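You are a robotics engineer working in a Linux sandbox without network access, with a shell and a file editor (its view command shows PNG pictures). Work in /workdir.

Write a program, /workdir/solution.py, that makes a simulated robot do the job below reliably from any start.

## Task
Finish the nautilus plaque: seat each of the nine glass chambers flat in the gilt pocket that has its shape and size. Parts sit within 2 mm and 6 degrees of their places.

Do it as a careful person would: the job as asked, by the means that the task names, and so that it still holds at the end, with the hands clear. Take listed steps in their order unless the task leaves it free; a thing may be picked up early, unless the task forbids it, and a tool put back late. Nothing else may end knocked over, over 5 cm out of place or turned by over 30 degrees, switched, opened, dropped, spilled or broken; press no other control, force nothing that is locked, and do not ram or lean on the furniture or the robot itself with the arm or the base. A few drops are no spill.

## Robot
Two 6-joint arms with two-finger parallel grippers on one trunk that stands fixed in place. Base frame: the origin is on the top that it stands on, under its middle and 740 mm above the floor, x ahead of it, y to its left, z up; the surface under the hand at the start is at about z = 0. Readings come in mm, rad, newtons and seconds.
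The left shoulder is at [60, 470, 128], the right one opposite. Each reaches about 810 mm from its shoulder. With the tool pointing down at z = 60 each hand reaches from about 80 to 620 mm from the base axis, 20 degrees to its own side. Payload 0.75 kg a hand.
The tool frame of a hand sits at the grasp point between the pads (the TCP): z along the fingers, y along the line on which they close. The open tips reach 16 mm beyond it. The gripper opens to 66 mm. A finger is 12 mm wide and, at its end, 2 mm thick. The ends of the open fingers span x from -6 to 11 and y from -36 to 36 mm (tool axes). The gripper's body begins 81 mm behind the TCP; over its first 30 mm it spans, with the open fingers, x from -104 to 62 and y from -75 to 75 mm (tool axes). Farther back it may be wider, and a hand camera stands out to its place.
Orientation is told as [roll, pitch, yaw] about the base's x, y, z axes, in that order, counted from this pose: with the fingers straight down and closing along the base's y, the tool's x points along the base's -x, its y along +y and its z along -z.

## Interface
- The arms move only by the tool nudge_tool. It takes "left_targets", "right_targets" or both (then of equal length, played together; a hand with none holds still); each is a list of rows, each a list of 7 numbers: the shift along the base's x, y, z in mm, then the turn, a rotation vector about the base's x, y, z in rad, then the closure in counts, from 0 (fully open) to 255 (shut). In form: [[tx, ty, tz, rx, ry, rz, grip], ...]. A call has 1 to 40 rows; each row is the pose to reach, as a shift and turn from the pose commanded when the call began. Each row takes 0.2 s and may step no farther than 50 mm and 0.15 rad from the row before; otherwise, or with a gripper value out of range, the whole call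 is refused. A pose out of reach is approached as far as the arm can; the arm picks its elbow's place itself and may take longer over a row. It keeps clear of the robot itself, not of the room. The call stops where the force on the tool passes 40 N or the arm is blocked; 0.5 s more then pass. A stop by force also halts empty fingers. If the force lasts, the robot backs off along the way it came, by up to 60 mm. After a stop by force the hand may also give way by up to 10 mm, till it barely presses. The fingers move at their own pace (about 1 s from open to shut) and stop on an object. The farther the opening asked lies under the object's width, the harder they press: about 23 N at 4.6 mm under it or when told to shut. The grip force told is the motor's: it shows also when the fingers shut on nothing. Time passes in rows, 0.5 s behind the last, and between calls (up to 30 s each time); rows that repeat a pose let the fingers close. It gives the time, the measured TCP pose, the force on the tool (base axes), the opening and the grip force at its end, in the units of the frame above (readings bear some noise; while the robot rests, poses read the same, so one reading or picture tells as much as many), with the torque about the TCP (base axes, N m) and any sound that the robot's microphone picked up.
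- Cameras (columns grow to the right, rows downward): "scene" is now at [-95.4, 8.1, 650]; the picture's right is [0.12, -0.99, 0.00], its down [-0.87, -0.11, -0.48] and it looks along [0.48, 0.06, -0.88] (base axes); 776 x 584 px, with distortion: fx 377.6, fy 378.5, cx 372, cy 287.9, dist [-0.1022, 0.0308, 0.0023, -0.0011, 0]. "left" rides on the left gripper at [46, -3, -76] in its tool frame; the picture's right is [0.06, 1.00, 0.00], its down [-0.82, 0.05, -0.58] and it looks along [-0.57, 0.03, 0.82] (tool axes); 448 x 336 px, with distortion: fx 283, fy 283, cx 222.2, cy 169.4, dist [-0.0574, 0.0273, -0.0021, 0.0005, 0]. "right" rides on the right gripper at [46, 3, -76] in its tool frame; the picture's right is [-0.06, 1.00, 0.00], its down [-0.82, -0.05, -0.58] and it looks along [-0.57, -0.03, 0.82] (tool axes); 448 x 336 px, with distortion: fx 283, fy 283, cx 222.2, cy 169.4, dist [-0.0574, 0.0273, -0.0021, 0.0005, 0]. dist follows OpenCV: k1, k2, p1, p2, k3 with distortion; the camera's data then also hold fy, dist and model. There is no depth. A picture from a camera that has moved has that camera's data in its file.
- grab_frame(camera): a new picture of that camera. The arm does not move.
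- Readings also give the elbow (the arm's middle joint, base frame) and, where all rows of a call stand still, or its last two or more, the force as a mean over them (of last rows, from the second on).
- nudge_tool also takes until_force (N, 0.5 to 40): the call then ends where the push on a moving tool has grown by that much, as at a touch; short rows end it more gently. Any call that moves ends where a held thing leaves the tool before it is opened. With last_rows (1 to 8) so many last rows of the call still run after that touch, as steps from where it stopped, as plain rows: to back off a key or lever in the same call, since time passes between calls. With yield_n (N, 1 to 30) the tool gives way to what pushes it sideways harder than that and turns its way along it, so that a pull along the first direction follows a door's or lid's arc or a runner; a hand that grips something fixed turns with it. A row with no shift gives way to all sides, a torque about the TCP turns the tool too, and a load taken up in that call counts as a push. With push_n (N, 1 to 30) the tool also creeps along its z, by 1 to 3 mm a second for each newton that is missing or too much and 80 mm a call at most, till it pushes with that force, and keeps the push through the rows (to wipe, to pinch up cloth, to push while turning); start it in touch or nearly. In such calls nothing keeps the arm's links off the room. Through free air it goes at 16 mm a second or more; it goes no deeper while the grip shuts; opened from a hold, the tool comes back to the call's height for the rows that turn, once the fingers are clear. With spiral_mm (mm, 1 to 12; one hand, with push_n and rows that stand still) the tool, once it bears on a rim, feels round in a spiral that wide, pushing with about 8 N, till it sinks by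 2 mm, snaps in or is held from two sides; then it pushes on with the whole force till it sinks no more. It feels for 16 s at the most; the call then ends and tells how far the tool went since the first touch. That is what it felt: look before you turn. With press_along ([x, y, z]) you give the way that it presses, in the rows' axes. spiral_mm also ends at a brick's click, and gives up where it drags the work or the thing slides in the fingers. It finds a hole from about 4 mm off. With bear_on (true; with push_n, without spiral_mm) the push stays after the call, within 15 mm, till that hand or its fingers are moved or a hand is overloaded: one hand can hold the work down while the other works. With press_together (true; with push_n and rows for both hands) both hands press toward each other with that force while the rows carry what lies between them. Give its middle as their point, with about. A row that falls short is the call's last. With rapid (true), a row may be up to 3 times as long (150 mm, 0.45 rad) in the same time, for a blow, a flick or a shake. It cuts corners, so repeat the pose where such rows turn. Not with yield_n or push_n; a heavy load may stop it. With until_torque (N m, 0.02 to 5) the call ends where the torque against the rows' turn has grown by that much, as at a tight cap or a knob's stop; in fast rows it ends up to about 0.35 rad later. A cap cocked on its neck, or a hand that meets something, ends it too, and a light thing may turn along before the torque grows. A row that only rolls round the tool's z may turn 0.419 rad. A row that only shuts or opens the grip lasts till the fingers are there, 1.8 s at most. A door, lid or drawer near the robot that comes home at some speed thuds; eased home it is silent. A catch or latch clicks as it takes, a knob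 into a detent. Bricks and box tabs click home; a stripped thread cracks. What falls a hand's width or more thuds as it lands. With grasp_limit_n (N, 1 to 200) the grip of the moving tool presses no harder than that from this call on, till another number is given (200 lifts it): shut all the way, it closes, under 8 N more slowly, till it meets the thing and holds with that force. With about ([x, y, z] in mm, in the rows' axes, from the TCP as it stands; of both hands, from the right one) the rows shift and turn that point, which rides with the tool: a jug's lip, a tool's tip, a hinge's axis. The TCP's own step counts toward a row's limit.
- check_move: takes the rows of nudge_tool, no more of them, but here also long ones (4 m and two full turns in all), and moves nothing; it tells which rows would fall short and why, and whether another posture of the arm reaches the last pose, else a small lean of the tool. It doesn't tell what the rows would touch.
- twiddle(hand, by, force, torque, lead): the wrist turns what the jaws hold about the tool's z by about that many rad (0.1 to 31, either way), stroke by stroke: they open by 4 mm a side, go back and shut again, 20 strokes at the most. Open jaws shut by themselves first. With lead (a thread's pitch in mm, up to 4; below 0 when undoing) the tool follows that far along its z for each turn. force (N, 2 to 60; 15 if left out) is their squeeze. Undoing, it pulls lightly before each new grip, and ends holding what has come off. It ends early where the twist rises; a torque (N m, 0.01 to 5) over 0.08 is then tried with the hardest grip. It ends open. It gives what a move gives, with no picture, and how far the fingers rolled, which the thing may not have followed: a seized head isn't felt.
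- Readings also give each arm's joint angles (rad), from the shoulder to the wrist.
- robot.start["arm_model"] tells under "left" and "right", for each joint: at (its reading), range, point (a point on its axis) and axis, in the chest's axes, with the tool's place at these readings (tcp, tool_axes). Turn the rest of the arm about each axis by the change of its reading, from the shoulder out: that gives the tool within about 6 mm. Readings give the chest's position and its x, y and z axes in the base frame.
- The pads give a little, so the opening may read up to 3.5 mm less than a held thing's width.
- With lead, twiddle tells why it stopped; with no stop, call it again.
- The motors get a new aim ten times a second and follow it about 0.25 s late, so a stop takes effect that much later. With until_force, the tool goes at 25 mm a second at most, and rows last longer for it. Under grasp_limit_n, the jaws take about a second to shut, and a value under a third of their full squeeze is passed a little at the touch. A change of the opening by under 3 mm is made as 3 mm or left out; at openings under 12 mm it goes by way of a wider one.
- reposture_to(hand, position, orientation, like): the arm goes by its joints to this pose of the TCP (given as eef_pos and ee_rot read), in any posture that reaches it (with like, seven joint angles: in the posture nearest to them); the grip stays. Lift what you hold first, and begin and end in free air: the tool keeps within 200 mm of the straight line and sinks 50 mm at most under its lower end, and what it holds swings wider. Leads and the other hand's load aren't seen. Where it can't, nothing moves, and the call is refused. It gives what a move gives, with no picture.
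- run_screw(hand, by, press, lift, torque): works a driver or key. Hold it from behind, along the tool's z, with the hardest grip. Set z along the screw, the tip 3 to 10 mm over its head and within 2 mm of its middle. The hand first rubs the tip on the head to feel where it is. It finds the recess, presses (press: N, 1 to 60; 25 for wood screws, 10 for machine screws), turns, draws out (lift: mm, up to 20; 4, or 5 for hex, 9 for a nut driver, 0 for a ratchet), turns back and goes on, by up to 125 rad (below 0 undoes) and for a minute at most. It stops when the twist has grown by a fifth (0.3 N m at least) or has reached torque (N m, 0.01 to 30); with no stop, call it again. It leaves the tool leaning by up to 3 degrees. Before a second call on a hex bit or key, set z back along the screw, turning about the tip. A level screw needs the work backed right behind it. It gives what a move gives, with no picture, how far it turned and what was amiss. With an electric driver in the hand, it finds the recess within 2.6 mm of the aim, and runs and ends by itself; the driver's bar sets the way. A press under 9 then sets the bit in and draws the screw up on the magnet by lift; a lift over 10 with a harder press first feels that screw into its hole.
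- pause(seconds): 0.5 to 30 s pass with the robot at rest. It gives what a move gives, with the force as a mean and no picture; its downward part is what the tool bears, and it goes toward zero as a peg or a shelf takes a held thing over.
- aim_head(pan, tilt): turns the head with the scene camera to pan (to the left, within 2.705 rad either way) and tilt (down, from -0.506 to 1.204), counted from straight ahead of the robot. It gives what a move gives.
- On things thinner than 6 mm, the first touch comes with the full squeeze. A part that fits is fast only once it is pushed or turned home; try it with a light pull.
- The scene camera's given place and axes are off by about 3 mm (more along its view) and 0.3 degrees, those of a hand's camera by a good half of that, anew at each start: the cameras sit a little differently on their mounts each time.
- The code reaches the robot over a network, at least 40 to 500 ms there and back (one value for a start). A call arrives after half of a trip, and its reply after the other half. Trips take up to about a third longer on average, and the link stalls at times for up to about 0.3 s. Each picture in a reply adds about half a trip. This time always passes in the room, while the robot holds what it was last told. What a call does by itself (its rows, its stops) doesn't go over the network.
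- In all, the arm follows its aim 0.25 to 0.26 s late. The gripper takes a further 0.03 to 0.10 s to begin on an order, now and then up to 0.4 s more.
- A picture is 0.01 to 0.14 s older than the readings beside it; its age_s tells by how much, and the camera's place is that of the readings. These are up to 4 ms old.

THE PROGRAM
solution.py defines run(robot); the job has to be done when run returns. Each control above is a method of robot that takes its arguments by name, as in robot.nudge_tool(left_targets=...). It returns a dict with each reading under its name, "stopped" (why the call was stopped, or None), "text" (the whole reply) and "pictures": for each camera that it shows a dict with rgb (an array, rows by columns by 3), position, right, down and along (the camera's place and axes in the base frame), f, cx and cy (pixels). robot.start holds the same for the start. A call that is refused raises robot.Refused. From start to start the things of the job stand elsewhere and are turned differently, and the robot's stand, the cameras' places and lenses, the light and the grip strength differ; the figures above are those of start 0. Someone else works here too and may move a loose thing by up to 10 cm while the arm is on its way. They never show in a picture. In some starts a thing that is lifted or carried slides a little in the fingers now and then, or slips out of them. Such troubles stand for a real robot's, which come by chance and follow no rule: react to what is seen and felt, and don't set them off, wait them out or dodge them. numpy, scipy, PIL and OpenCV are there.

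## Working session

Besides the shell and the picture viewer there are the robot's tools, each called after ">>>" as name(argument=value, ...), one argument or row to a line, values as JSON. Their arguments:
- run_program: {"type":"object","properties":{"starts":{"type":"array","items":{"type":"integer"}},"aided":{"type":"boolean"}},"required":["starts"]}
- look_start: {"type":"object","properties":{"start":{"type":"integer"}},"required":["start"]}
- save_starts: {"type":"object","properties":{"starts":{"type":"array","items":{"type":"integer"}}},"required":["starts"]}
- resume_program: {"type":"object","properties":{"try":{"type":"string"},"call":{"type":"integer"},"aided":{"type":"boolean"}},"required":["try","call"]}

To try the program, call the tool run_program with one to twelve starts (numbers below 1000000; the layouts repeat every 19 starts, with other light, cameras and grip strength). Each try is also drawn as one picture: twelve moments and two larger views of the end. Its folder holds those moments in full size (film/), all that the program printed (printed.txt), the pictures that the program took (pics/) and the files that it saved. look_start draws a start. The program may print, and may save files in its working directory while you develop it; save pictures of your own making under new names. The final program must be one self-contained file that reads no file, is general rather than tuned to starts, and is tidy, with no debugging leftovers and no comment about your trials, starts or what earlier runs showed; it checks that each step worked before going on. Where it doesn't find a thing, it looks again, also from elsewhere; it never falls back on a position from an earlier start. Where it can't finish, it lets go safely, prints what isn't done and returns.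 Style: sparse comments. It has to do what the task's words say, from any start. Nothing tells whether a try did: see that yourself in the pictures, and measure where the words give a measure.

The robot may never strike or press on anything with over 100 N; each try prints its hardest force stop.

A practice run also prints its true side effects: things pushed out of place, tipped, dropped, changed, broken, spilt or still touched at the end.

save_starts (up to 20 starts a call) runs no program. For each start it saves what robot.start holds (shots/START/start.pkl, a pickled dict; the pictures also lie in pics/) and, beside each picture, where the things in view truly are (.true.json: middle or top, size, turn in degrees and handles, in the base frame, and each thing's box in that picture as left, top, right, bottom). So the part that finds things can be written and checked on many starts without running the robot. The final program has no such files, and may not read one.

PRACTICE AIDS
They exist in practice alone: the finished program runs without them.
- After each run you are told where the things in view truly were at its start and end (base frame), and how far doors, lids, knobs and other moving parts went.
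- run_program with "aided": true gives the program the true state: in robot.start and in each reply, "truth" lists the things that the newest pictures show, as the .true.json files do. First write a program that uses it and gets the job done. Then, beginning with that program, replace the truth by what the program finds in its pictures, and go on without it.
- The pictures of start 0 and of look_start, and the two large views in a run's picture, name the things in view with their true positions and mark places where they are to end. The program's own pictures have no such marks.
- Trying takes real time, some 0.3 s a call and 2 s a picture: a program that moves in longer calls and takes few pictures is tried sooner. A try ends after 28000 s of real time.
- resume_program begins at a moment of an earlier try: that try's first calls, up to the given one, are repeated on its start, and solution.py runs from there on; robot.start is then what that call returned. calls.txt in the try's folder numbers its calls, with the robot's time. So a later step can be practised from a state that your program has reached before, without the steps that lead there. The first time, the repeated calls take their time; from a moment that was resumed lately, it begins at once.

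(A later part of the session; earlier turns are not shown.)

```bash
cd /workdir/dev; wc -l p*.py; cat build.sh; cat p1_geometry.py p2_view.py
```

```text
  131 p1_geometry.py
  135 p2_view.py
   85 p3_plaque.py
  165 p4_chambers.py
  192 p5_arm.py
  533 p6_job.py
   73 p9_debug.py
 1314 total
#!/bin/bash
cd /workdir/dev
cat p1_geometry.py p2_view.py p3_plaque.py p4_chambers.py p5_arm.py p6_job.py > lib.py
if [ "$1" == "final" ]; then cp lib.py ../solution.py; else cat lib.py p9_debug.py > ../solution.py; fi
python -c "import sys; sys.path.insert(0,'/workdir'); import solution"
"""Seats the nine glass chambers of the nautilus plaque. Lengths are in mm, poses are 4x4 matrices."""
import cv2
import numpy as np
from scipy import ndimage
from scipy.optimize import least_squares
from scipy.spatial.transform import Rotation

UP = np.array([0.0, 0.0, 1.0])
DOWNWARD = np.diag([-1.0, 1.0, -1.0])

PLAQUE_HALF = np.array([90.0, 105.0])
PLAQUE_TOP, FLOOR, RIM = 20.0, 20.5, 26.0
THICK, BEVEL = 16.0, np.array([1.0, 1.0])
TIP = np.array([4.0, 0.0, 15.7])


# ---------------------------------------------------------------- geometry

def pose(rotation=np.eye(3), origin=(0, 0, 0)):
    rotation, origin = np.asarray(rotation, float), np.asarray(origin, float)
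    T = np.zeros(np.broadcast_shapes(rotation.shape[:-2], origin.shape[:-1]) + (4, 4))
    T[..., :3, :3], T[..., :3, 3], T[..., 3, 3] = rotation, origin, 1
    return T


def turn(vector):
    return Rotation.from_rotvec(vector).as_matrix()


def about(axis, degrees):
    return Rotation.from_euler(axis, degrees, degrees=True).as_matrix()


def inverse(T):
    return np.linalg.inv(T)


def apply(T, points):
    return np.asarray(points) @ np.swapaxes(T[..., :3, :3], -1, -2) + (T[:3, 3] if T.ndim == 2 else T[:, None, :3, 3])


def moved(T, change):
    return pose(turn(change[..., 3:]) @ T[..., :3, :3], T[..., :3, 3] + change[..., :3])


def difference(T, U):
    """The shift and the turn that take U to T."""
    rotation = Rotation.from_matrix(T[..., :3, :3] @ np.swapaxes(U[..., :3, :3], -1, -2))
    return np.concatenate([T[..., :3, 3] - U[..., :3, 3], rotation.as_rotvec()], -1)


def shifted(T, shift):
    return pose(origin=shift) @ T


def length(vector):
    return np.linalg.norm(vector, axis=-1)


def unit(vector):
    return vector / (length(vector)[..., None] + 1e-12)


def tilt(T):
    return np.degrees(np.arccos(np.clip(T[..., 2, 2], -1, 1)))


def bearing(vector):
    return np.degrees(np.arctan2(vector[1], vector[0]))


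def levelled(T, height):
    axis = np.cross(T[:3, 2], UP)
    return pose(turn(unit(axis) * np.radians(tilt(T))) @ T[:3, :3], [T[0, 3], T[1, 3], height])


def spiral(radius, start, steps):
    steps = np.asarray(steps, float)
    angle = np.radians(start + 37 * steps)
    return (14.33, 0.53) + (radius * 1.0794 ** steps)[:, None] * np.stack([np.cos(angle), np.sin(angle)], 1)


def cell(k):
    """Corners of cell k in the plaque's frame, anticlockwise: side, four outer facets, side, inner chord."""
    inner = spiral(23.68, -109.94, [k, k + 1])
    return np.vstack([inner[0], spiral(51.36, -103.01, k + np.linspace(0, 1, 5)), inner[1]])


def inward(outline):
    along = unit(np.roll(outline, -1, 0) - outline)
    return np.stack([-along[:, 1], along[:, 0]], 1)


def inset(outline, distance):
    after = inward(outline)
    before = np.roll(after, 1, 0)
    return outline + distance * (before + after) / (1 + (before * after).sum(1))[:, None]


def prism(outline, low, high):
    return np.vstack([np.c_[outline, np.full(len(outline), z)] for z in (low, high)])


class Chamber:
    """A chamber's shape. Its frame lies midway on the line of grip: y from the chord to the arc, z up."""

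    def __init__(self, k):
        outline = inset(cell(k), 2.52)
        outward = inward(outline)[-1]
        chord = (outline[0] + outline[-1]) / 2
        self.width = ((outline - chord) @ outward).max()
        self.seat = pose(about('z', bearing(outward) - 90), [*(chord + outward * self.width / 2), FLOOR + THICK / 2])
        self.outline = (outline - self.seat[:2, 3]) @ self.seat[:2, :2]
        self.corners = prism(self.outline, -THICK / 2, THICK / 2)
        self.normals = np.vstack([np.c_[-inward(self.outline), np.zeros(7)], -UP, UP])
        self.depths = (self.corners @ self.normals.T).max(0)
        moments = cv2.moments(self.outline.astype(np.float32))
        self.middle = np.array([moments['m10'], moments['m01'], 0]) / moments['m00']
        self.radius = length(self.corners - self.middle).max()


CHAMBERS = [Chamber(k) for k in range(9)]


def finger(width, side):
    """Corners of a finger in the tool's frame; the first five run along its outline as the hand's camera sees it."""
    points = np.array([[-8, 0, -25], [-1.2, 0, 15.7], [9.1, 0, 15.7], [9.1, 0.6, 15.7], [17.1, 19, -25],
                       [17.1, 0, -25], [-8, 19, -25], [-1.2, 0.6, 15.7]])
    return (points + [0, width / 2, 0]) * [1, side, 1]


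# ---------------------------------------------------------------- pictures

def picture_pose(picture):
    axes = np.array([picture['right'], picture['down'], picture['along']], float).T
    return pose(Rotation.from_matrix(axes).as_matrix(), picture['position'])


def sample(image, pixels):
    flat = np.ascontiguousarray(pixels, np.float32).reshape(-1, 2)
    rows = np.pad(flat, ((0, -len(flat) % 512), (0, 0))).reshape(-1, 512, 2)
    values = cv2.remap(image, rows, None, cv2.INTER_LINEAR, borderMode=cv2.BORDER_REPLICATE)
    return values.reshape((-1,) + image.shape[2:])[:len(flat)].reshape(pixels.shape[:-1] + image.shape[2:])


def blur(image, sigma):
    return cv2.GaussianBlur(image, (0, 0), sigma)


def disc(radius):
    return cv2.getStructuringElement(cv2.MORPH_ELLIPSE, (2 * radius + 1,) * 2)


class View:
    """A picture, the pose of its camera, and a mask of the pixels that show what is looked for."""

    def __init__(self, picture, camera):
        self.camera = camera
        self.rgb = np.asarray(picture['rgb'], np.float32)
        self.focal = np.array([picture['f'], picture.get('fy', picture['f'])], float)
        self.centre = np.array([picture['cx'], picture['cy']], float)
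        self.distortion = np.array(picture.get('dist', np.zeros(5)), float)
        self.smooth = blur(self.rgb, 0.6)
        self.log = np.log(self.smooth + 12)
        self.frame = np.pad(np.ones(np.subtract(self.rgb.shape[:2], 4), np.float32), 2)
        self.clear = self.frame.copy()
        self.lowest = -np.inf

    def project(self, points):
        local = (points - self.camera[:3, 3]) @ self.camera[:3, :3]
        depth = np.maximum(local[..., 2], 1)
        x, y = np.clip(local[..., 0] / depth, -1.6, 1.6), np.clip(local[..., 1] / depth, -1.6, 1.6)
        k1, k2, p1, p2, k3 = self.distortion
        r2 = x * x + y * y
        gain = 1 + r2 * (k1 + r2 * (k2 + r2 * k3))
        return np.stack([x * gain + 2 * p1 * x * y + p2 * (r2 + 2 * x * x),
                         y * gain + p1 * (r2 + 2 * y * y) + 2 * p2 * x * y], -1) * self.focal + self.centre

    def on_plane(self, pixel, height):
        normalised = ((np.asarray(pixel, float) - self.centre) / self.focal).reshape(1, 1, 2)
        ray = self.camera[:3, :3] @ np.append(cv2.undistortPoints(normalised, np.eye(3), self.distortion), 1)
        return self.camera[:3, 3] + ray * (height - self.camera[2, 3]) / ray[2]

    def shadow(self, points, margin=0):
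        mask = np.zeros(self.clear.shape, np.uint8)
        cv2.fillConvexPoly(mask, cv2.convexHull(np.round(self.project(points) * 8).astype(np.int32)), 1, shift=3)
        return (cv2.dilate(mask, disc(margin)) if margin else mask) > 0

    def from_above(self, image, centre, half, step, height):
        """The picture laid onto a level plane (rows along x, columns along y), and where it is valid."""
        xs, ys = (c + np.arange(-h, h + 1e-6, step) for c, h in zip(centre, np.broadcast_to(half, 2)))
        grid = np.stack(np.meshgrid(xs, ys, [height], indexing='ij'), -1)[:, :, 0]
        pixels = self.project(grid)
        ahead = (grid - self.camera[:3, 3]) @ self.camera[:3, 2] > 10
        return sample(image, pixels), (sample(self.clear, pixels) > 0.99) & ahead, grid

    def across(self, points, tangents, outward):
        """Pixels of points on edges, and the edges' normals in the picture, signed like outward."""
        pixels = self.project(points)
        along = self.project(points + tangents) - pixels
        normals = unit(np.stack([-along[..., 1], along[..., 0]], -1))
        sign = np.sign(((self.project(points + outward) - pixels) * normals).sum(-1))
        return pixels, normals * sign[..., None], length(along)

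    def slopes(self, points, normals, pivot):
        """How far edge points go along their normals, in pixels, as the body shifts and turns about pivot."""
        local = (points - self.camera[:3, 3]) @ self.camera[:3, :3]
        depth = np.maximum(local[..., 2:], 1)
        flat = normals * self.focal / depth
        slope = np.concatenate([flat, -(flat * local[..., :2]).sum(-1, keepdims=True) / depth], -1)
        slope = slope @ self.camera[:3, :3].T
        return np.concatenate([slope, np.cross(points - pivot, slope)], -1)


def peak(response, steps, merit=None):
    """Place and merit of the best inner maximum along the last axis; its height is its merit unless one is given."""
    inner = response[..., 1:-1]
    inner = np.where((inner >= response[..., :-2]) & (inner >= response[..., 2:]), inner if merit is None else merit[..., 1:-1], 0)
    best = (inner * (1 - 0.4 * (steps[1:-1] / steps[-1]) ** 2)).argmax(-1)[..., None]
    a, b, c = (np.take_along_axis(response, best + i, -1)[..., 0] for i in range(3))
    fraction = np.clip((a - c) / (2 * np.minimum(a - 2 * b + c, -1e-9)), -0.5, 0.5)
    return steps[best[..., 0] + 1] + fraction * (steps[1] - steps[0]), np.take_along_axis(inner, best, -1)[..., 0]


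def robust_step(slopes, offsets, weights, scale, stiffness, pull):
    """The change of pose that best meets the measured edge offsets and a prior, ignoring outliers."""
    change = np.zeros(slopes.shape[:-2] + (6,))
    for width in (3 * scale, 1.5 * scale, scale, scale):
        miss = offsets - (slopes @ change[..., None])[..., 0]
        weighted = np.swapaxes(slopes * (weights / (1 + (miss / width) ** 2) / scale ** 2)[..., None], -1, -2)
        change = np.linalg.solve(weighted @ slopes + stiffness,
                                 weighted @ offsets[..., None] + stiffness @ pull[..., None])[..., 0]
    return change


def stiffness_of(shift, degrees, axes=np.eye(3)):
    spread = np.r_[np.broadcast_to(shift, 3), np.radians(np.broadcast_to(degrees, 3))]
    frame = np.kron(np.eye(2), axes)
    return frame @ np.diag(spread ** -2.0) @ frame.T


def fit_fingers(view, tool, width):
    """The shift, in the tool's axes, of the fingers as the picture shows them; None if they aren't seen well."""
    rows = []
    for side in (1, -1):
        corners = finger(width, side)
        for a, b, fractions, outward in ((1, 2, np.linspace(0.2, 0.8, 6), (0, -side, 0)),
                                         (1, 0, np.linspace(0.06, 0.6, 10), (0, -side, 0)),
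                                         (3, 4, np.linspace(0.06, 0.5, 10), (1, 0, 0))):
            rows += [(corners[a] + (corners[b] - corners[a]) * u, unit(corners[b] - corners[a]), outward) for u in fractions]
    points, tangents, outward = (np.array(column, float) for column in zip(*rows))
    image = blur(view.rgb.max(2), 0.6)
    seen = tool
    for reach in (14, 8, 4, 2, 2):
        placed = apply(seen, points)
        pixels, across, _ = view.across(placed, tangents @ tool[:3, :3].T, outward @ tool[:3, :3].T)
        steps = np.arange(-reach - 1, reach + 1.01, 0.5)
        values = sample(image, pixels[:, None] + across[:, None] * steps[:, None])
        offsets, strength = peak((values[:, 2:] - values[:, :-2]) * (values[:, :-2] < 150), steps[1:-1])
        seen = moved(seen, robust_step(view.slopes(placed, across, seen[:3, 3]), offsets, 1.0 * (strength > 8),
                                       0.2 + reach / 6, stiffness_of(3, 1e-3), difference(tool, seen)))
    if np.mean((strength > 8) & (abs(offsets) < 1)) < 0.7:
        return None
    return (seen[:3, 3] - tool[:3, 3]) @ tool[:3, :3]
```

```bash
cd /workdir/dev; cat p3_plaque.py p4_chambers.py
```

```text
# ---------------------------------------------------------------- the plaque

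def plaque_edges():
    """Points on the plaque's edges. Each has a profile of three points, of which one bounds it in a picture."""
    inner_face = np.array([(1.82, FLOOR), (1.82, 24.7), (1.0, RIM)])
    outer_face = np.array([(0, PLAQUE_TOP), (0, RIM), (0, RIM)])
    slab = np.array([(-1, PLAQUE_TOP), (-0.3, PLAQUE_TOP - 0.3), (0, PLAQUE_TOP - 1)])
    rows = []

    def add(a, b, fractions, normal, profile, kind):
        for u in fractions:
            rows.append((np.c_[a + (b - a) * u + profile[:, :1] * normal, profile[:, 1]], [*normal, 0], kind))

    for k in range(9):
        outline = cell(k)
        for e, normal in enumerate(inward(outline)):
            a, b = outline[e], outline[(e + 1) % 7]
            fractions = np.linspace(0.22, 0.8, 8) if e in (0, 5) else np.linspace(0.3, 0.7, 4 if e == 6 else 3)
            add(a, b, fractions, normal, inner_face, k)
            if e not in (0, 5) or (k, e) in ((0, 0), (8, 5)):
                add(a, b, fractions, -normal, outer_face, 9)
    outline = PLAQUE_HALF * [(1, 1), (-1, 1), (-1, -1), (1, -1)]
    for e, normal in enumerate(inward(outline)):
        add(outline[e], outline[(e + 1) % 4], np.linspace(0.05, 0.95, 16), -normal, slab, 10)
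    return [np.array(column) for column in zip(*rows)]


PLAQUE_EDGES = plaque_edges()


def gilt(view):
    return np.ascontiguousarray(view.log @ np.float32([0.5, 0.5, -1]))


def search_plaque(view, guess, reach, turns, scales=(1.0,), step=1.0):
    """Matches the pattern of the gilt walls; gives the best pose near the guess."""
    centre = guess[:3, 3]
    walls, valid, _ = view.from_above(gilt(view), centre[:2], 110 + np.asarray(reach), step, 24.0)
    walls = cv2.morphologyEx(walls, cv2.MORPH_TOPHAT, disc(int(round(4.5 / step))))
    walls = blur(np.minimum(walls, 0.5) * cv2.erode(valid.astype(np.uint8), disc(2)), 0.8)
    walls -= blur(walls, 6 / step)
    size = int(round(220 / step)) + 1
    best = None
    for angle in bearing(guess[:3, 0]) + np.asarray(turns, float):
        for scale in scales:
            pattern = np.zeros((size, size), np.float32)
            for k in range(9):
                line = (scale * cell(k) @ about('z', angle)[:2, :2].T + 110)[:, ::-1] / step
                cv2.polylines(pattern, [np.round(line * 16).astype(np.int32)], True, 1, 1, cv2.LINE_8, 4)
            match = cv2.matchTemplate(walls, pattern, cv2.TM_CCORR) / np.sqrt(pattern.sum())
            if best is None or match.max() > best[0]:
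                best = match.max(), angle, scale, np.unravel_index(match.argmax(), match.shape)
    _, angle, scale, index = best
    seen = np.array([*(centre[:2] + np.array(index) * step - reach), 24.0])
    eye = view.camera[:3, 3]
    return pose(about('z', angle), eye + (seen - eye) / scale - 24 * UP)


def fit_plaque(view, plaque, ranges, stiffness, covers=()):
    """Refines the plaque's pose on its edges; gives it, and the number and the share of edges that agree."""
    profiles, normals, kinds = PLAQUE_EDGES
    clear = view.clear.copy()
    for points in covers:
        clear[view.shadow(points, 2)] = 0
    image = blur(view.rgb @ np.float32([0.5, 0.5, -1.1]), 0.6)
    prior = plaque
    for reach in ranges:
        outward = normals @ plaque[:3, :3].T
        points = apply(plaque, profiles)
        _, across, _ = view.across(points[:, 0], np.cross(outward, UP), outward)
        bound = (view.project(points) * across[:, None]).sum(2).argmax(1)
        points = points[np.arange(len(points)), bound]
        steps = np.arange(-reach - 1, reach + 1.01, 0.5)
        lines = view.project(points)[:, None] + across[:, None] * steps[:, None]
        values = sample(image, lines)
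        offsets, strength = peak((values[:, :-2] - values[:, 2:]) * np.where(kinds == 10, -1, 1)[:, None], steps[1:-1])
        facing = ((view.camera[:3, 3] - points) * outward).sum(1)
        shown = (sample(clear, lines).min(1) > 0.9) & ((kinds < 10) | (facing < -5))
        weights = shown * np.clip(strength / 5 - 0.5, 0, 1)
        plaque = moved(plaque, robust_step(view.slopes(points, across, plaque[:3, 3]), offsets, weights,
                                           0.2 + reach / 6, stiffness, difference(prior, plaque)))
    agreeing = int(((weights > 0.3) & (abs(offsets) < 0.9)).sum())
    return plaque, agreeing, agreeing / max(shown.sum(), 1)


# ---------------------------------------------------------------- the chambers

# log(red / green) and log(blue / green) in neutral light
HUES = np.array([(-0.80, -0.07), (-0.85, -0.07), (-0.83, -0.06), (-0.64, 0.16), (-0.38, 0.10),
                 (-0.41, -0.20), (-0.19, -0.20), (0.0, -0.03), (0.27, -0.60)])
WOOD = np.array([0.33, -0.47])
WHITE, AMBER = 7, 8


def chroma(view):
    return view.log[..., [0, 2]] - view.log[..., 1:2]


def off_hue(colours, hue, palest, deepest):
    amount = np.clip(colours @ hue / (hue @ hue), palest, deepest)
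    return length(colours - amount[..., None] * hue)


def colour_cast(view):
    """The tint of light and camera, judged by the wood in the picture."""
    colours = chroma(view)[::4, ::4][view.clear[::4, ::4] > 0]
    wood = colours[(off_hue(colours, WOOD, 0.4, 1.3) < 0.09)]
    side = unit(WOOD[::-1] * (1, -1))
    return side * np.median(wood @ side) if len(wood) > 300 else np.zeros(2)


def likeness(view, k):
    """How much each pixel looks like chamber k, from 0 to 1."""
    colours = blur(chroma(view), 0.7) - colour_cast(view)
    own = off_hue(colours, HUES[k], 0.7 if k == AMBER else 0.45, 1.6)
    wood = off_hue(colours, WOOD, 0.25, 1.6)
    like = np.clip(0.5 + (wood - own) / (0.07 if k == AMBER else 0.12), 0, 1) * np.clip(2 - own / 0.1, 0, 1)
    brightness = view.log[..., 1] - np.median(view.log[..., 1][view.clear > 0])
    return (like * np.clip((brightness + (0.3 if k == WHITE else 1.6)) / 0.3, 0, 1)).astype(np.float32)


def chamber_edges():
    """Points on a chamber's edges: the two corners, the fraction between them, the two faces, the share of the edge."""
    rows = []
    for e, count in enumerate((6, 2, 2, 2, 2, 6, 3)):
        following = (e + 1) % 7
        for u in (np.arange(count) + 0.7) / (count + 0.4):
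            rows += [(e, following, u, e, 7, 1 / count), (e + 7, following + 7, u, e, 8, 1 / count)]
        rows += [(e, e + 7, u, (e - 1) % 7, e, 1 / 3) for u in (0.25, 0.5, 0.75)]
    return [np.array(column) for column in zip(*rows)]


CHAMBER_EDGES = chamber_edges()
CORNERS = np.array([chamber.corners for chamber in CHAMBERS])
NORMALS = np.array([chamber.normals for chamber in CHAMBERS])


def measure_chambers(view, layers, kinds, poses, reach):
    """Seeks the edges of posed chambers within reach pixels. layers holds log colour, likeness and the mask."""
    first, second, fraction, face_a, face_b, share = CHAMBER_EDGES
    corners = apply(poses, CORNERS[kinds])
    faces = NORMALS[kinds] @ np.swapaxes(poses[:, :3, :3], 1, 2)
    edges = corners[:, second] - corners[:, first]
    points = corners[:, first] + edges * fraction[:, None]
    sight = view.camera[:3, 3] - points
    a, b = (faces[:, face_a] * unit(sight)).sum(-1), (faces[:, face_b] * unit(sight)).sum(-1)
    rim = a * b < 0
    sharp = (faces[:, face_a] * faces[:, face_b]).sum(-1) < 0.9
    crease = sharp & (np.minimum(a, b) * THICK * view.focal[0] / length(sight) > max(reach, 3))
    shoulder = (rim * np.sign((a + b) * b))[..., None]
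    points -= (BEVEL[face_b % 2] / 2 * (face_b > 6))[:, None] * ((1 - shoulder) * faces[:, face_a] + (1 + shoulder) * faces[:, face_b])
    pixels, across, scale = view.across(points, unit(edges), faces[:, face_a] + faces[:, face_b])

    step = max(0.5, reach / 7)
    gap = 2 if step < 0.8 else 1
    steps = step * np.arange(-int(reach / step) - 1 - 2 * gap, int(reach / step) + 2 + 2 * gap)
    used = (rim | crease) & (points[..., 2] > view.lowest)
    lines = pixels[used][:, None] + across[used][:, None] * steps[:, None]
    colour, like, clear = (sample(layer, lines) for layer in layers)
    contrast = length((colour[:, 3 * gap:-gap] - colour[:, gap:-3 * gap]) / (colour.mean(1, keepdims=True) + 12))
    inside, outside = like[:, :-4 * gap], like[:, 4 * gap:]
    fitting = np.where(rim[used][:, None], np.maximum(inside - outside, 0.25 * inside), 0.6 * np.maximum(inside, outside))
    clear = np.minimum(clear[:, gap:-3 * gap], clear[:, 3 * gap:-gap])
    response = contrast / (contrast + 0.12) * (0.15 + 0.85 * fitting) * clear
    offsets, strength, span = np.zeros((3,) + used.shape)
    offsets[used], strength[used] = peak(contrast, steps[2 * gap:-2 * gap], response)
    span[used] = clear[:, clear.shape[1] // 2] > 0.9
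    span *= scale * length(edges) * share * np.where(rim, 1, 0.5)
    return view.slopes(points, across, poses[:, None, :3, 3]), offsets, strength, span


def fit_chambers(views, kinds, poses, schedule, stiffness, anchored=False):
    """Refines many guesses at once. schedule lists (reach in pixels, guesses kept). Gives kinds, poses, scores, best first."""
    kinds, priors = np.asarray(kinds), poses
    layers = [(view.smooth, likeness(view, kinds[0]), view.clear) for view in views]
    for reach, keep in schedule:
        measured = [measure_chambers(view, layer, kinds, poses, reach) for view, layer in zip(views, layers)]
        slopes, offsets, strength, span = (np.concatenate(column, 1) for column in zip(*measured))
        pull = difference(priors, poses) if anchored else np.zeros((len(poses), 6))
        change = robust_step(slopes, offsets, np.minimum(strength / 0.4, 1) ** 2 * span / 12, 0.25 + reach / 6, stiffness, pull)
        miss = offsets - (slopes @ change[..., None])[..., 0]
        agreement = np.minimum(strength / 0.4, 1) * np.exp(-0.5 * (miss / (0.5 + reach / 8)) ** 2)
        scores = (agreement * span).sum(1) / (span.sum(1) + 20)
        order = np.argsort(-scores)[:keep]
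        kinds, poses, priors, scores = kinds[order], moved(poses, change)[order], priors[order], scores[order]
    return kinds, poses, scores


def resting_guesses(kinds, spot):
    """Poses of chambers lying on each of their faces, turned all ways, with their middles at a spot."""
    all_kinds, poses = [], []
    for k in kinds:
        chamber = CHAMBERS[k]
        for face in (7, 8, 0, 2, 5, 6):
            rest = Rotation.align_vectors([-UP], [chamber.normals[face]])[0].as_matrix()
            rotations = about('z', np.arange(0, 360, 15 if face == 7 else 20)[:, None]) @ rest
            poses.append(pose(rotations, spot - rotations @ chamber.middle))
            all_kinds += [k] * len(rotations)
    return np.array(all_kinds), np.concatenate(poses)


def colour_spots(views, k, centre, half, height, step=2.0):
    """Places that look like chamber k, as (strength, point), strongest first."""
    total = count = 0
    for view in views:
        like, valid, grid = view.from_above(likeness(view, k), centre, half, step, height)
        total, count = total + like * valid, count + valid
    like = (total / np.maximum(count, 1)).astype(np.float32)
    size = CHAMBERS[k].width / step
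    response = blur(like, 0.28 * size) - 0.7 * blur(like, 0.9 * size)
    tops = (response == ndimage.maximum_filter(response, int(size))) & (response > 0.08)
    return sorted(zip(response[tops], grid[tops]), key=lambda spot: -spot[0])


def identify(views, kinds, spot):
    """The number and pose of the chamber that the views show near spot, or None if they leave doubt."""
    kinds, poses = resting_guesses(kinds, spot)
    schedule = [(16, 500), (14, 500), (11, 300), (9, 150), (7, 80), (6, 60), (5, 40), (4, 30), (3, 20), (3, 20), (2, 20), (2, 20)]
    kinds, poses, scores = fit_chambers(views, kinds, poses, schedule, stiffness_of((4, 4, 1.5), (5, 5, 15)))
    scores = scores - 0.05 * np.maximum(-2 - apply(poses, CORNERS[kinds])[..., 2].min(1), 0)
    best = scores.argmax()
    k, chamber = int(kinds[best]), poses[best]
    apart = difference(poses, chamber)
    rivals = scores[(kinds != k) | (length(apart[:, :3]) > 6) | (length(apart[:, 3:]) > 0.35)]
    if scores[best] < 0.52 or (rivals > scores[best] - 0.04).any():
        return None
    if tilt(chamber) < 7:
        _, flat, score = fit_chambers(views, [k], levelled(chamber, chamber[2, 3])[None], [(3, 1), (2, 1), (2, 1)],
                                      stiffness_of(3, (0.01, 0.01, 5)))
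        chamber = flat[0] if score[0] > scores[best] - 0.05 else chamber
    return k, chamber


def fit_seated(views, k, seat):
    """The pose and score of chamber k at its pocket, whether it lies in it or rides on the rim."""
    changes = np.array([[0, 0, 0, 0, 0, 0], [0, 0, 5, 0, 0, 0]]
                       + [[2 * x, 2 * y, 3, 0.2 * y, -0.2 * x, 0] for x, y in ((1, 0), (0, 1), (-1, 0), (0, -1))], float)
    schedule = [(r, 6) for r in (5, 4, 3, 2, 2)]
    _, free, free_score = fit_chambers(views, [k] * 6, moved(seat, changes), schedule, stiffness_of(2, 5))
    _, flat, flat_score = fit_chambers(views, [k], seat[None], schedule, stiffness_of((1, 1, 0.1), (0.1, 0.1, 2)), anchored=True)
    return (flat[0], flat_score[0]) if flat_score[0] > free_score[0] - 0.06 else (free[0], free_score[0])


def squared(held):
    """A gripped chamber's pose in the tool's frame once the jaws have centred and squared it."""
    axis = held[:3, abs(held[1, :3]).argmax()]
    twist = np.cross(axis, [0, np.sign(axis[1]), 0])
    return pose(turn(unit(twist) * np.arcsin(min(length(twist), 1))) @ held[:3, :3], held[:3, 3] * [1, 0, 1])
```

```bash
cd /workdir/dev; cat p5_arm.py p9_debug.py
```

```text
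# ---------------------------------------------------------------- the arms

JOINTS = [0, 1, 3, 4, 5, 6]
PLAY = np.array([3, 15, 6, 2, 3, 2.5]) * 1e-3  # how far each joint trails its command through friction, rad
USABLE = np.array([(-2.9, 2.9), (-1.5, 1.1), (0.5, 2.95), (-1.6, 1.6), (0.25, 2.08), (-2.9, 2.9)])
OPEN = 66.0


class Trouble(Exception):
    pass


class Arm:
    """One arm. Poses are true ones: the joint offsets and the camera's mount are found by calibrate."""

    def __init__(self, robot, side):
        self.robot, self.side = robot, side
        start = robot.start
        model = start['arm_model'][side]
        chest = pose(np.array(start['chest axes']).T, start['chest position'])
        self.at = np.array(model['at'])[JOINTS]
        self.points = apply(chest, np.array(model['point'])[JOINTS])
        self.axes = unit(np.array(model['axis'])[JOINTS] @ chest[:3, :3].T)
        self.rest = chest @ pose(Rotation.from_matrix(np.array(model['tool_axes']).T).as_matrix(), model['tcp'])
        self.shoulder = self.points[1]
        self.offsets, self.shift, self.lag = np.zeros(6), np.zeros(3), np.zeros(6)
        self.grip, self.holding = 0, False
        self.read(start)
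        self.mount = inverse(self.tool) @ picture_pose(start['pictures'][side])

    def forward(self, joints):
        rotation, origin, axes, points = np.eye(3), np.zeros(3), [], []
        for axis, point, step in zip(self.axes, self.points, turn(self.axes * (joints - self.at)[:, None])):
            axes.append(rotation @ axis)
            points.append(rotation @ point + origin)
            origin = origin + rotation @ (point - step @ point)
            rotation = rotation @ step
        T = pose(rotation, origin) @ self.rest
        return T, np.vstack([np.cross(axes, T[:3, 3] - points).T, np.transpose(axes)])

    def read(self, reply):
        """Takes a reply's readings. The position is read more finely than the joints, so it refines them."""
        joints = np.array(reply[self.side + '_joint angles'])[JOINTS]
        T, jacobian = self.forward(joints)
        self.joints = joints + np.linalg.pinv(jacobian[:3], 1e-2) @ (reply[self.side + '_eef_pos'] - T[:3, 3])
        self.width = reply[self.side + '_width']

    def tool_at(self, joints):
        return shifted(self.forward(joints + self.offsets)[0], self.shift)

    @property
    def tool(self):
        return self.tool_at(self.joints)

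    def solve(self, target, joints):
        for _ in range(40):
            T, jacobian = self.forward(joints + self.offsets)
            step = np.linalg.lstsq(jacobian, difference(target, shifted(T, self.shift)), rcond=None)[0]
            joints = joints + step * min(1, 0.4 / (abs(step).max() + 1e-12))
            if abs(step).max() < 1e-5:
                return joints
        return None

    def joints_for(self, target, slack=0.0):
        """Joint readings that put the tool at target in the usual posture, or None."""
        seed = np.array([self.at[0], 0, 1.7, 0, 1.4, 0])
        swing = bearing(target[:3, 3] - self.shoulder) - bearing(self.tool_at(seed)[:3, 3] - self.shoulder)
        seed[0] += np.radians((swing + 180) % 360 - 180) * self.axes[0, 2]
        roll = self.tool_at(seed)[:3, :3].T @ target[:3, :3]
        seed[5] = np.arctan2(roll[1, 0] - roll[0, 1], roll[0, 0] + roll[1, 1]) * (self.axes[5] @ self.rest[:3, 2])
        joints = self.solve(target, seed)
        if joints is None:
            return None
        joints[5] = (joints[5] + np.pi) % (2 * np.pi) - np.pi
        return joints if ((joints > USABLE[:, 0] - slack) & (joints < USABLE[:, 1] + slack)).all() else None

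    def rows(self, commands):
        now, rows, before = self.forward(self.joints + self.lag)[0], [], np.zeros(3)
        for command in commands:
            change = difference(self.forward(command)[0], now)
            before = min((change[3:], change[3:] - 2 * np.pi * unit(change[3:])), key=lambda way: length(way - before))
            rows.append([*map(float, change[:3]), *map(float, before), self.grip])
        return rows

    def reaches(self, *targets):
        """Whether the arm gets to each target, clear of the robot itself."""
        goals = [self.joints_for(target) for target in targets]
        if any(goal is None for goal in goals):
            return False
        for goal in goals:
            path = np.linspace(self.joints, goal, int(abs(goal - self.joints).max() / 0.7) + 2)[1:]
            reply = self.robot.check_move(**{self.side + '_targets': self.rows(path)})
            if any('fall short' in key for key in reply):
                return False
        return True

    def send(self, commands, **options):
        """Plays joint commands; tells whether they ran to their end."""
        reply = self.robot.nudge_tool(**{self.side + '_targets': self.rows(commands)}, **options)
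        self.read(reply)
        self.lag = np.zeros(6) if reply['stopped'] else np.clip(commands[-1] - self.joints, -1.3 * PLAY, 1.3 * PLAY)
        if self.holding and self.width < self.holding - 5:
            self.holding = False
            raise Trouble('it slipped out of the fingers')
        return not reply['stopped']

    def line(self, target, pace=40.0, **options):
        """Goes straight to target at up to pace mm a row, leading each joint by its friction."""
        start, goal = self.joints, self.joints_for(target, 0.2)
        if goal is None:
            raise Trouble('a pose is out of reach')
        origin = self.tool[:3, 3]
        count = int(1.6 * max(length(target[:3, 3] - origin) / pace, abs(goal - start)[3:].sum() / 0.125,
                              (abs(goal - start)[3:].sum() + abs(goal - start)[0]) / 0.14)) + 2
        commands, before, lag = [], start, self.lag
        for u in (1 - np.cos(np.linspace(0, np.pi, count + 1)[1:])) / 2:
            between = start + (goal - start) * u
            joints = self.solve(pose(self.tool_at(between)[:3, :3], origin + (target[:3, 3] - origin) * u), between)
            joints = between if joints is None else joints
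            bound = np.maximum(0.75 * PLAY, abs(lag))
            lag = np.clip(lag + 4 * (joints - before), np.where(lag < 0, -bound, -0.75 * PLAY), np.where(lag > 0, bound, 0.75 * PLAY))
            commands.append(joints + lag)
            before = joints
        commands.append(commands[-1])
        while commands:
            swept = np.cumsum(abs(np.diff([self.joints] + commands, axis=0))[:, [0, 3, 4, 5]].sum(1))
            count = min(40, int(np.searchsorted(swept, 2.8)))
            if not self.send(self.spaced(commands[:count]), **options):
                return False
            commands = commands[count:]
        return True

    def spaced(self, commands):
        """The commands with more put between them where a row would step too far."""
        spaced, before = [], self.joints + self.lag
        for command in commands:
            step = difference(self.forward(command)[0], self.forward(before)[0])
            spaced += list(np.linspace(before, command, int(max(length(step[:3]) / 47, length(step[3:]) / 0.143)) + 2)[1:])
            before = command
        return spaced[:39] + spaced[39:][-1:]

    def go(self, target, pace=40.0):
        if not self.line(target, pace):
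            raise Trouble('the arm was stopped on its way')

    def settle(self, target, wrist_only=False, tolerance=0.5, steps=5):
        """Creeps onto target. The wrist alone corrects sideways without undoing the lead of the heavy joints."""
        for _ in range(steps):
            error = difference(target, self.tool)
            if length(error[:2]) < tolerance and length(error[3:]) < 0.015 + 0.015 * wrist_only and abs(error[5]) < 0.012 \
                    and (wrist_only or abs(error[2]) < 2 * tolerance):
                return
            jacobian = self.forward(self.joints + self.offsets)[1]
            if wrist_only:
                weights = np.array([1, 1, 0.1, 10, 10, 60])
                change = np.r_[0, 0, 0, np.linalg.lstsq(jacobian[:, 3:] * weights[:, None], error * weights, rcond=None)[0]]
            else:
                change = np.linalg.solve(jacobian, error)
            moving = abs(change) > np.array([0.7, 1, 1, 1.2, 1.2, 2]) * 1e-3
            way = np.sign(change)
            command = self.joints + np.where(moving, change + way * np.maximum(0.8 * PLAY, self.lag * way), self.lag * (1 if wrist_only else 0.6))
            self.send(self.spaced([(self.joints + self.lag + command) / 2, command, command]))

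    def open_to(self, width):
        self.holding = False
        self.grip = int(round(255 * np.clip(1 - width / OPEN, 0, 1)))
        self.read(self.robot.nudge_tool(**{self.side + '_targets': [[0, 0, 0, 0, 0, 0, self.grip]] * 2}))

    def look(self):
        tool = self.tool
        view = View(self.robot.grab_frame(camera=self.side)['pictures'][self.side], tool @ self.mount)
        for side in (1, -1):
            corners = finger(self.width, side)
            wide = np.vstack([corners, corners[[0, 4]] + 0.4 * (corners[[0, 4]] - corners[[1, 3]])])
            view.clear[view.shadow(apply(tool, wide), 2)] = 0
        view.clear[160:][ndimage.binary_opening(view.rgb[160:].max(2) < 45, iterations=4)] = 0
        return view

    def calibrate(self, sightings, plaque):
        """Fits the joint offsets to sightings (joints, plaque's pose in the camera's frame) of the plaque."""
        def misses(x):
            self.offsets, self.shift = x[:6], x[6:9]
            self.mount = mount @ pose(turn(x[9:12]), x[12:])
            seen = [difference(self.tool_at(joints) @ self.mount @ relative, plaque) for joints, relative in sightings]
            return np.r_[np.ravel(np.array(seen) / [0.35, 0.35, 0.35, 0.004, 0.004, 0.003]),
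                         x / [0.025, 0.015, 0.015, 0.04, 0.04, 0.07, 8, 8, 1, 0.003, 0.003, 0.003, 0.3, 0.3, 0.3]]

        mount = self.mount
        fit = least_squares(misses, np.r_[self.offsets, self.shift, np.zeros(6)], x_scale='jac')
        return abs(misses(fit.x)[:-15]).max()




import pickle, traceback, time
np.set_printoptions(suppress=True, linewidth=200, precision=2)
LOG, TXT, CTX = [], [], dict(n=0, t=0, truth=None, k=None)
def say(*a): TXT.append(f"[{CTX['n']} {CTX['t']:.0f}s] " + ' '.join(str(x) for x in a))
class Spy:
    def __init__(s, r): s.r = r; s.start = r.start; s.Refused = r.Refused
    def __getattr__(s, name):
        def call(**kw):
            try: reply = getattr(s.r, name)(**kw)
            except s.r.Refused as e: say('REFUSED', name, e); raise
            CTX['n'] += 1; CTX['t'] = reply.get('time_s', CTX['t'])
            if name == 'grab_frame': CTX['truth'] = reply.get('truth')
            if reply.get('stopped'): say('  stopped', name, reply['stopped'], kw.get('until_force'))
            if name == 'check_move' and 'fall short' in reply['text']: say('  check', reply['text'][:160])
            for line in reply.get('text', '').splitlines():
                if 'sound' in line or 'fell short' in line: say('  TEXT', line[:200])
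            if name == 'nudge_tool': CTX['force'] = {x: reply[x + '_force'] for x in ('left', 'right')}
            return reply
        return call
_vinit = View.__init__
def vinit(s, picture, camera):
    _vinit(s, picture, camera); s.id = len(PICS); PICS.append(dict(pic=picture, n=CTX['n'], truth=CTX['truth']))
PICS = []; View.__init__ = vinit
def pack(v): return (v.id, v.camera.copy(), np.packbits(v.clear > 0))
def wrap(owner, name, after):
    f = getattr(owner, name) if not isinstance(owner, dict) else owner[name]
    def g(*a, **kw):
        try: r = f(*a, **kw)
        except Trouble as e: say(name, 'TROUBLE', e); raise
        after(r, *a, **kw); return r
    if isinstance(owner, dict): owner[name] = g
    else: setattr(owner, name, g)
def deg(d): return np.r_[d[:3], np.degrees(d[3:])]
def a_fit(r, views, kinds, poses, schedule, stiffness, anchored=False):
    import sys
    LOG.append(dict(kind=sys._getframe(2).f_code.co_name, n=CTX['n'], views=[pack(v) for v in views], k=int(r[0][0]), pose=r[1][0], score=r[2][0], prior=poses[0], many=len(poses)))
    CTX.setdefault('scores', []).append(round(float(r[2][0]), 2))
def scores(): return CTX.pop('scores', [])
wrap(globals(), 'fit_chambers', a_fit)
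def a_pl(r, view, plaque, ranges, stiffness, covers=()):
    LOG.append(dict(kind='plaque', n=CTX['n'], views=[pack(view)], pose=r[0], prior=plaque, covers=covers, score=r[2], count=r[1]))
    say('   plaque pic', view.id, r[1], round(r[2], 2), deg(difference(r[0], plaque)))
wrap(globals(), 'fit_plaque', a_pl)
def a_id(r, views, kinds, spot):
    LOG.append(dict(kind='identify_call', n=CTX['n'], views=[pack(v) for v in views], kinds=kinds, spot=spot, result=r))
    say(' identify pics', [v.id for v in views], kinds, scores(), None if r is None else (r[0], r[1][:3, 3], round(float(tilt(r[1])), 1), 'low', round(float(apply(r[1], CORNERS[r[0]])[:, 2].min()), 1)))
wrap(globals(), 'identify', a_id)
wrap(globals(), 'fit_seated', lambda r, views, k, seat: say(' seated?', k, [v.id for v in views], scores(), deg(difference(r[0], seat))))
wrap(Arm, 'calibrate', lambda r, s, *a: say(' cal', s.side, round(r, 1), np.degrees(s.offsets), s.shift))
wrap(Arm, 'settle', lambda r, s, target, **kw: say('   settled', kw.get('wrist_only', ''), deg(difference(s.tool, target))))
wrap(Arm, 'line', lambda r, s, target, pace=40, **kw: (kw or not r or length(difference(s.tool, target)[:3]) > 4) and say('   line', r, deg(difference(s.tool, target)), CTX['force'][s.side]))
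wrap(Arm, 'open_to', lambda r, s, w: w == 0 and say('  shut', s.width))
wrap(Job, 'recheck', lambda r, s, view, k, c, reach: say('  recheck pic', view.id, scores(), deg(difference(r, c))))
wrap(Job, 'in_hand', lambda r, s, arm, view, k, held: say('  in_hand pic', view.id, scores(), deg(difference(r, held)), 'at', r[:3, 3] - TIP, 'vs seat', deg(difference(arm.tool @ r, s.seat_pose(k))), arm.width))
wrap(Job, 'choose_grip', lambda r, s, arm, k, c: say(' grip', arm.side, k, r[0][:3, 0], round(r[1], 1), r[2]))
wrap(Job, 'fits_seat', lambda r, s, *a: r or say(' does not fit seat'))
wrap(Job, 'survey', lambda r, s, *a: say('survey', r[:2, 3], round(bearing(r[:3, 0])), {k: [p[:2].round().tolist() for p in v[:3]] for k, v in s.spots.items() if k not in s.seated}))
wrap(Job, 'examine', lambda r, s, arm, k, spot: r or say(' examine failed', k, spot))
for name in ('pick', 'insert', 'set_down', 'refind_plaque', 'inspect'):
    wrap(Job, name, lambda r, s, *a, name=name: say(name.upper(), r if name in ('insert', 'inspect') else ''))
wrap(Job, 'seat', lambda r, s, k: say('=========== done with', k, k in s.seated))
wrap(Arm, 'look', lambda r, s: PICS[-1].update(side=s.side, read=s.forward(s.joints)[0], tool=s.tool, width=s.width, joints=s.joints))
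_run = run
def run(robot):
    t0 = time.time()
    try: _run(Spy(robot))
    except Exception: say(traceback.format_exc()); print(traceback.format_exc()[-600:])
    finally:
        open('trace.txt', 'w').write('\n'.join(TXT) + '\n')
        pickle.dump((PICS, LOG), open('log.pkl', 'wb'))
        print('calls', CTX['n'], 'pics', len(PICS), 'sim', round(CTX['t']), 'real', round(time.time() - t0))
```

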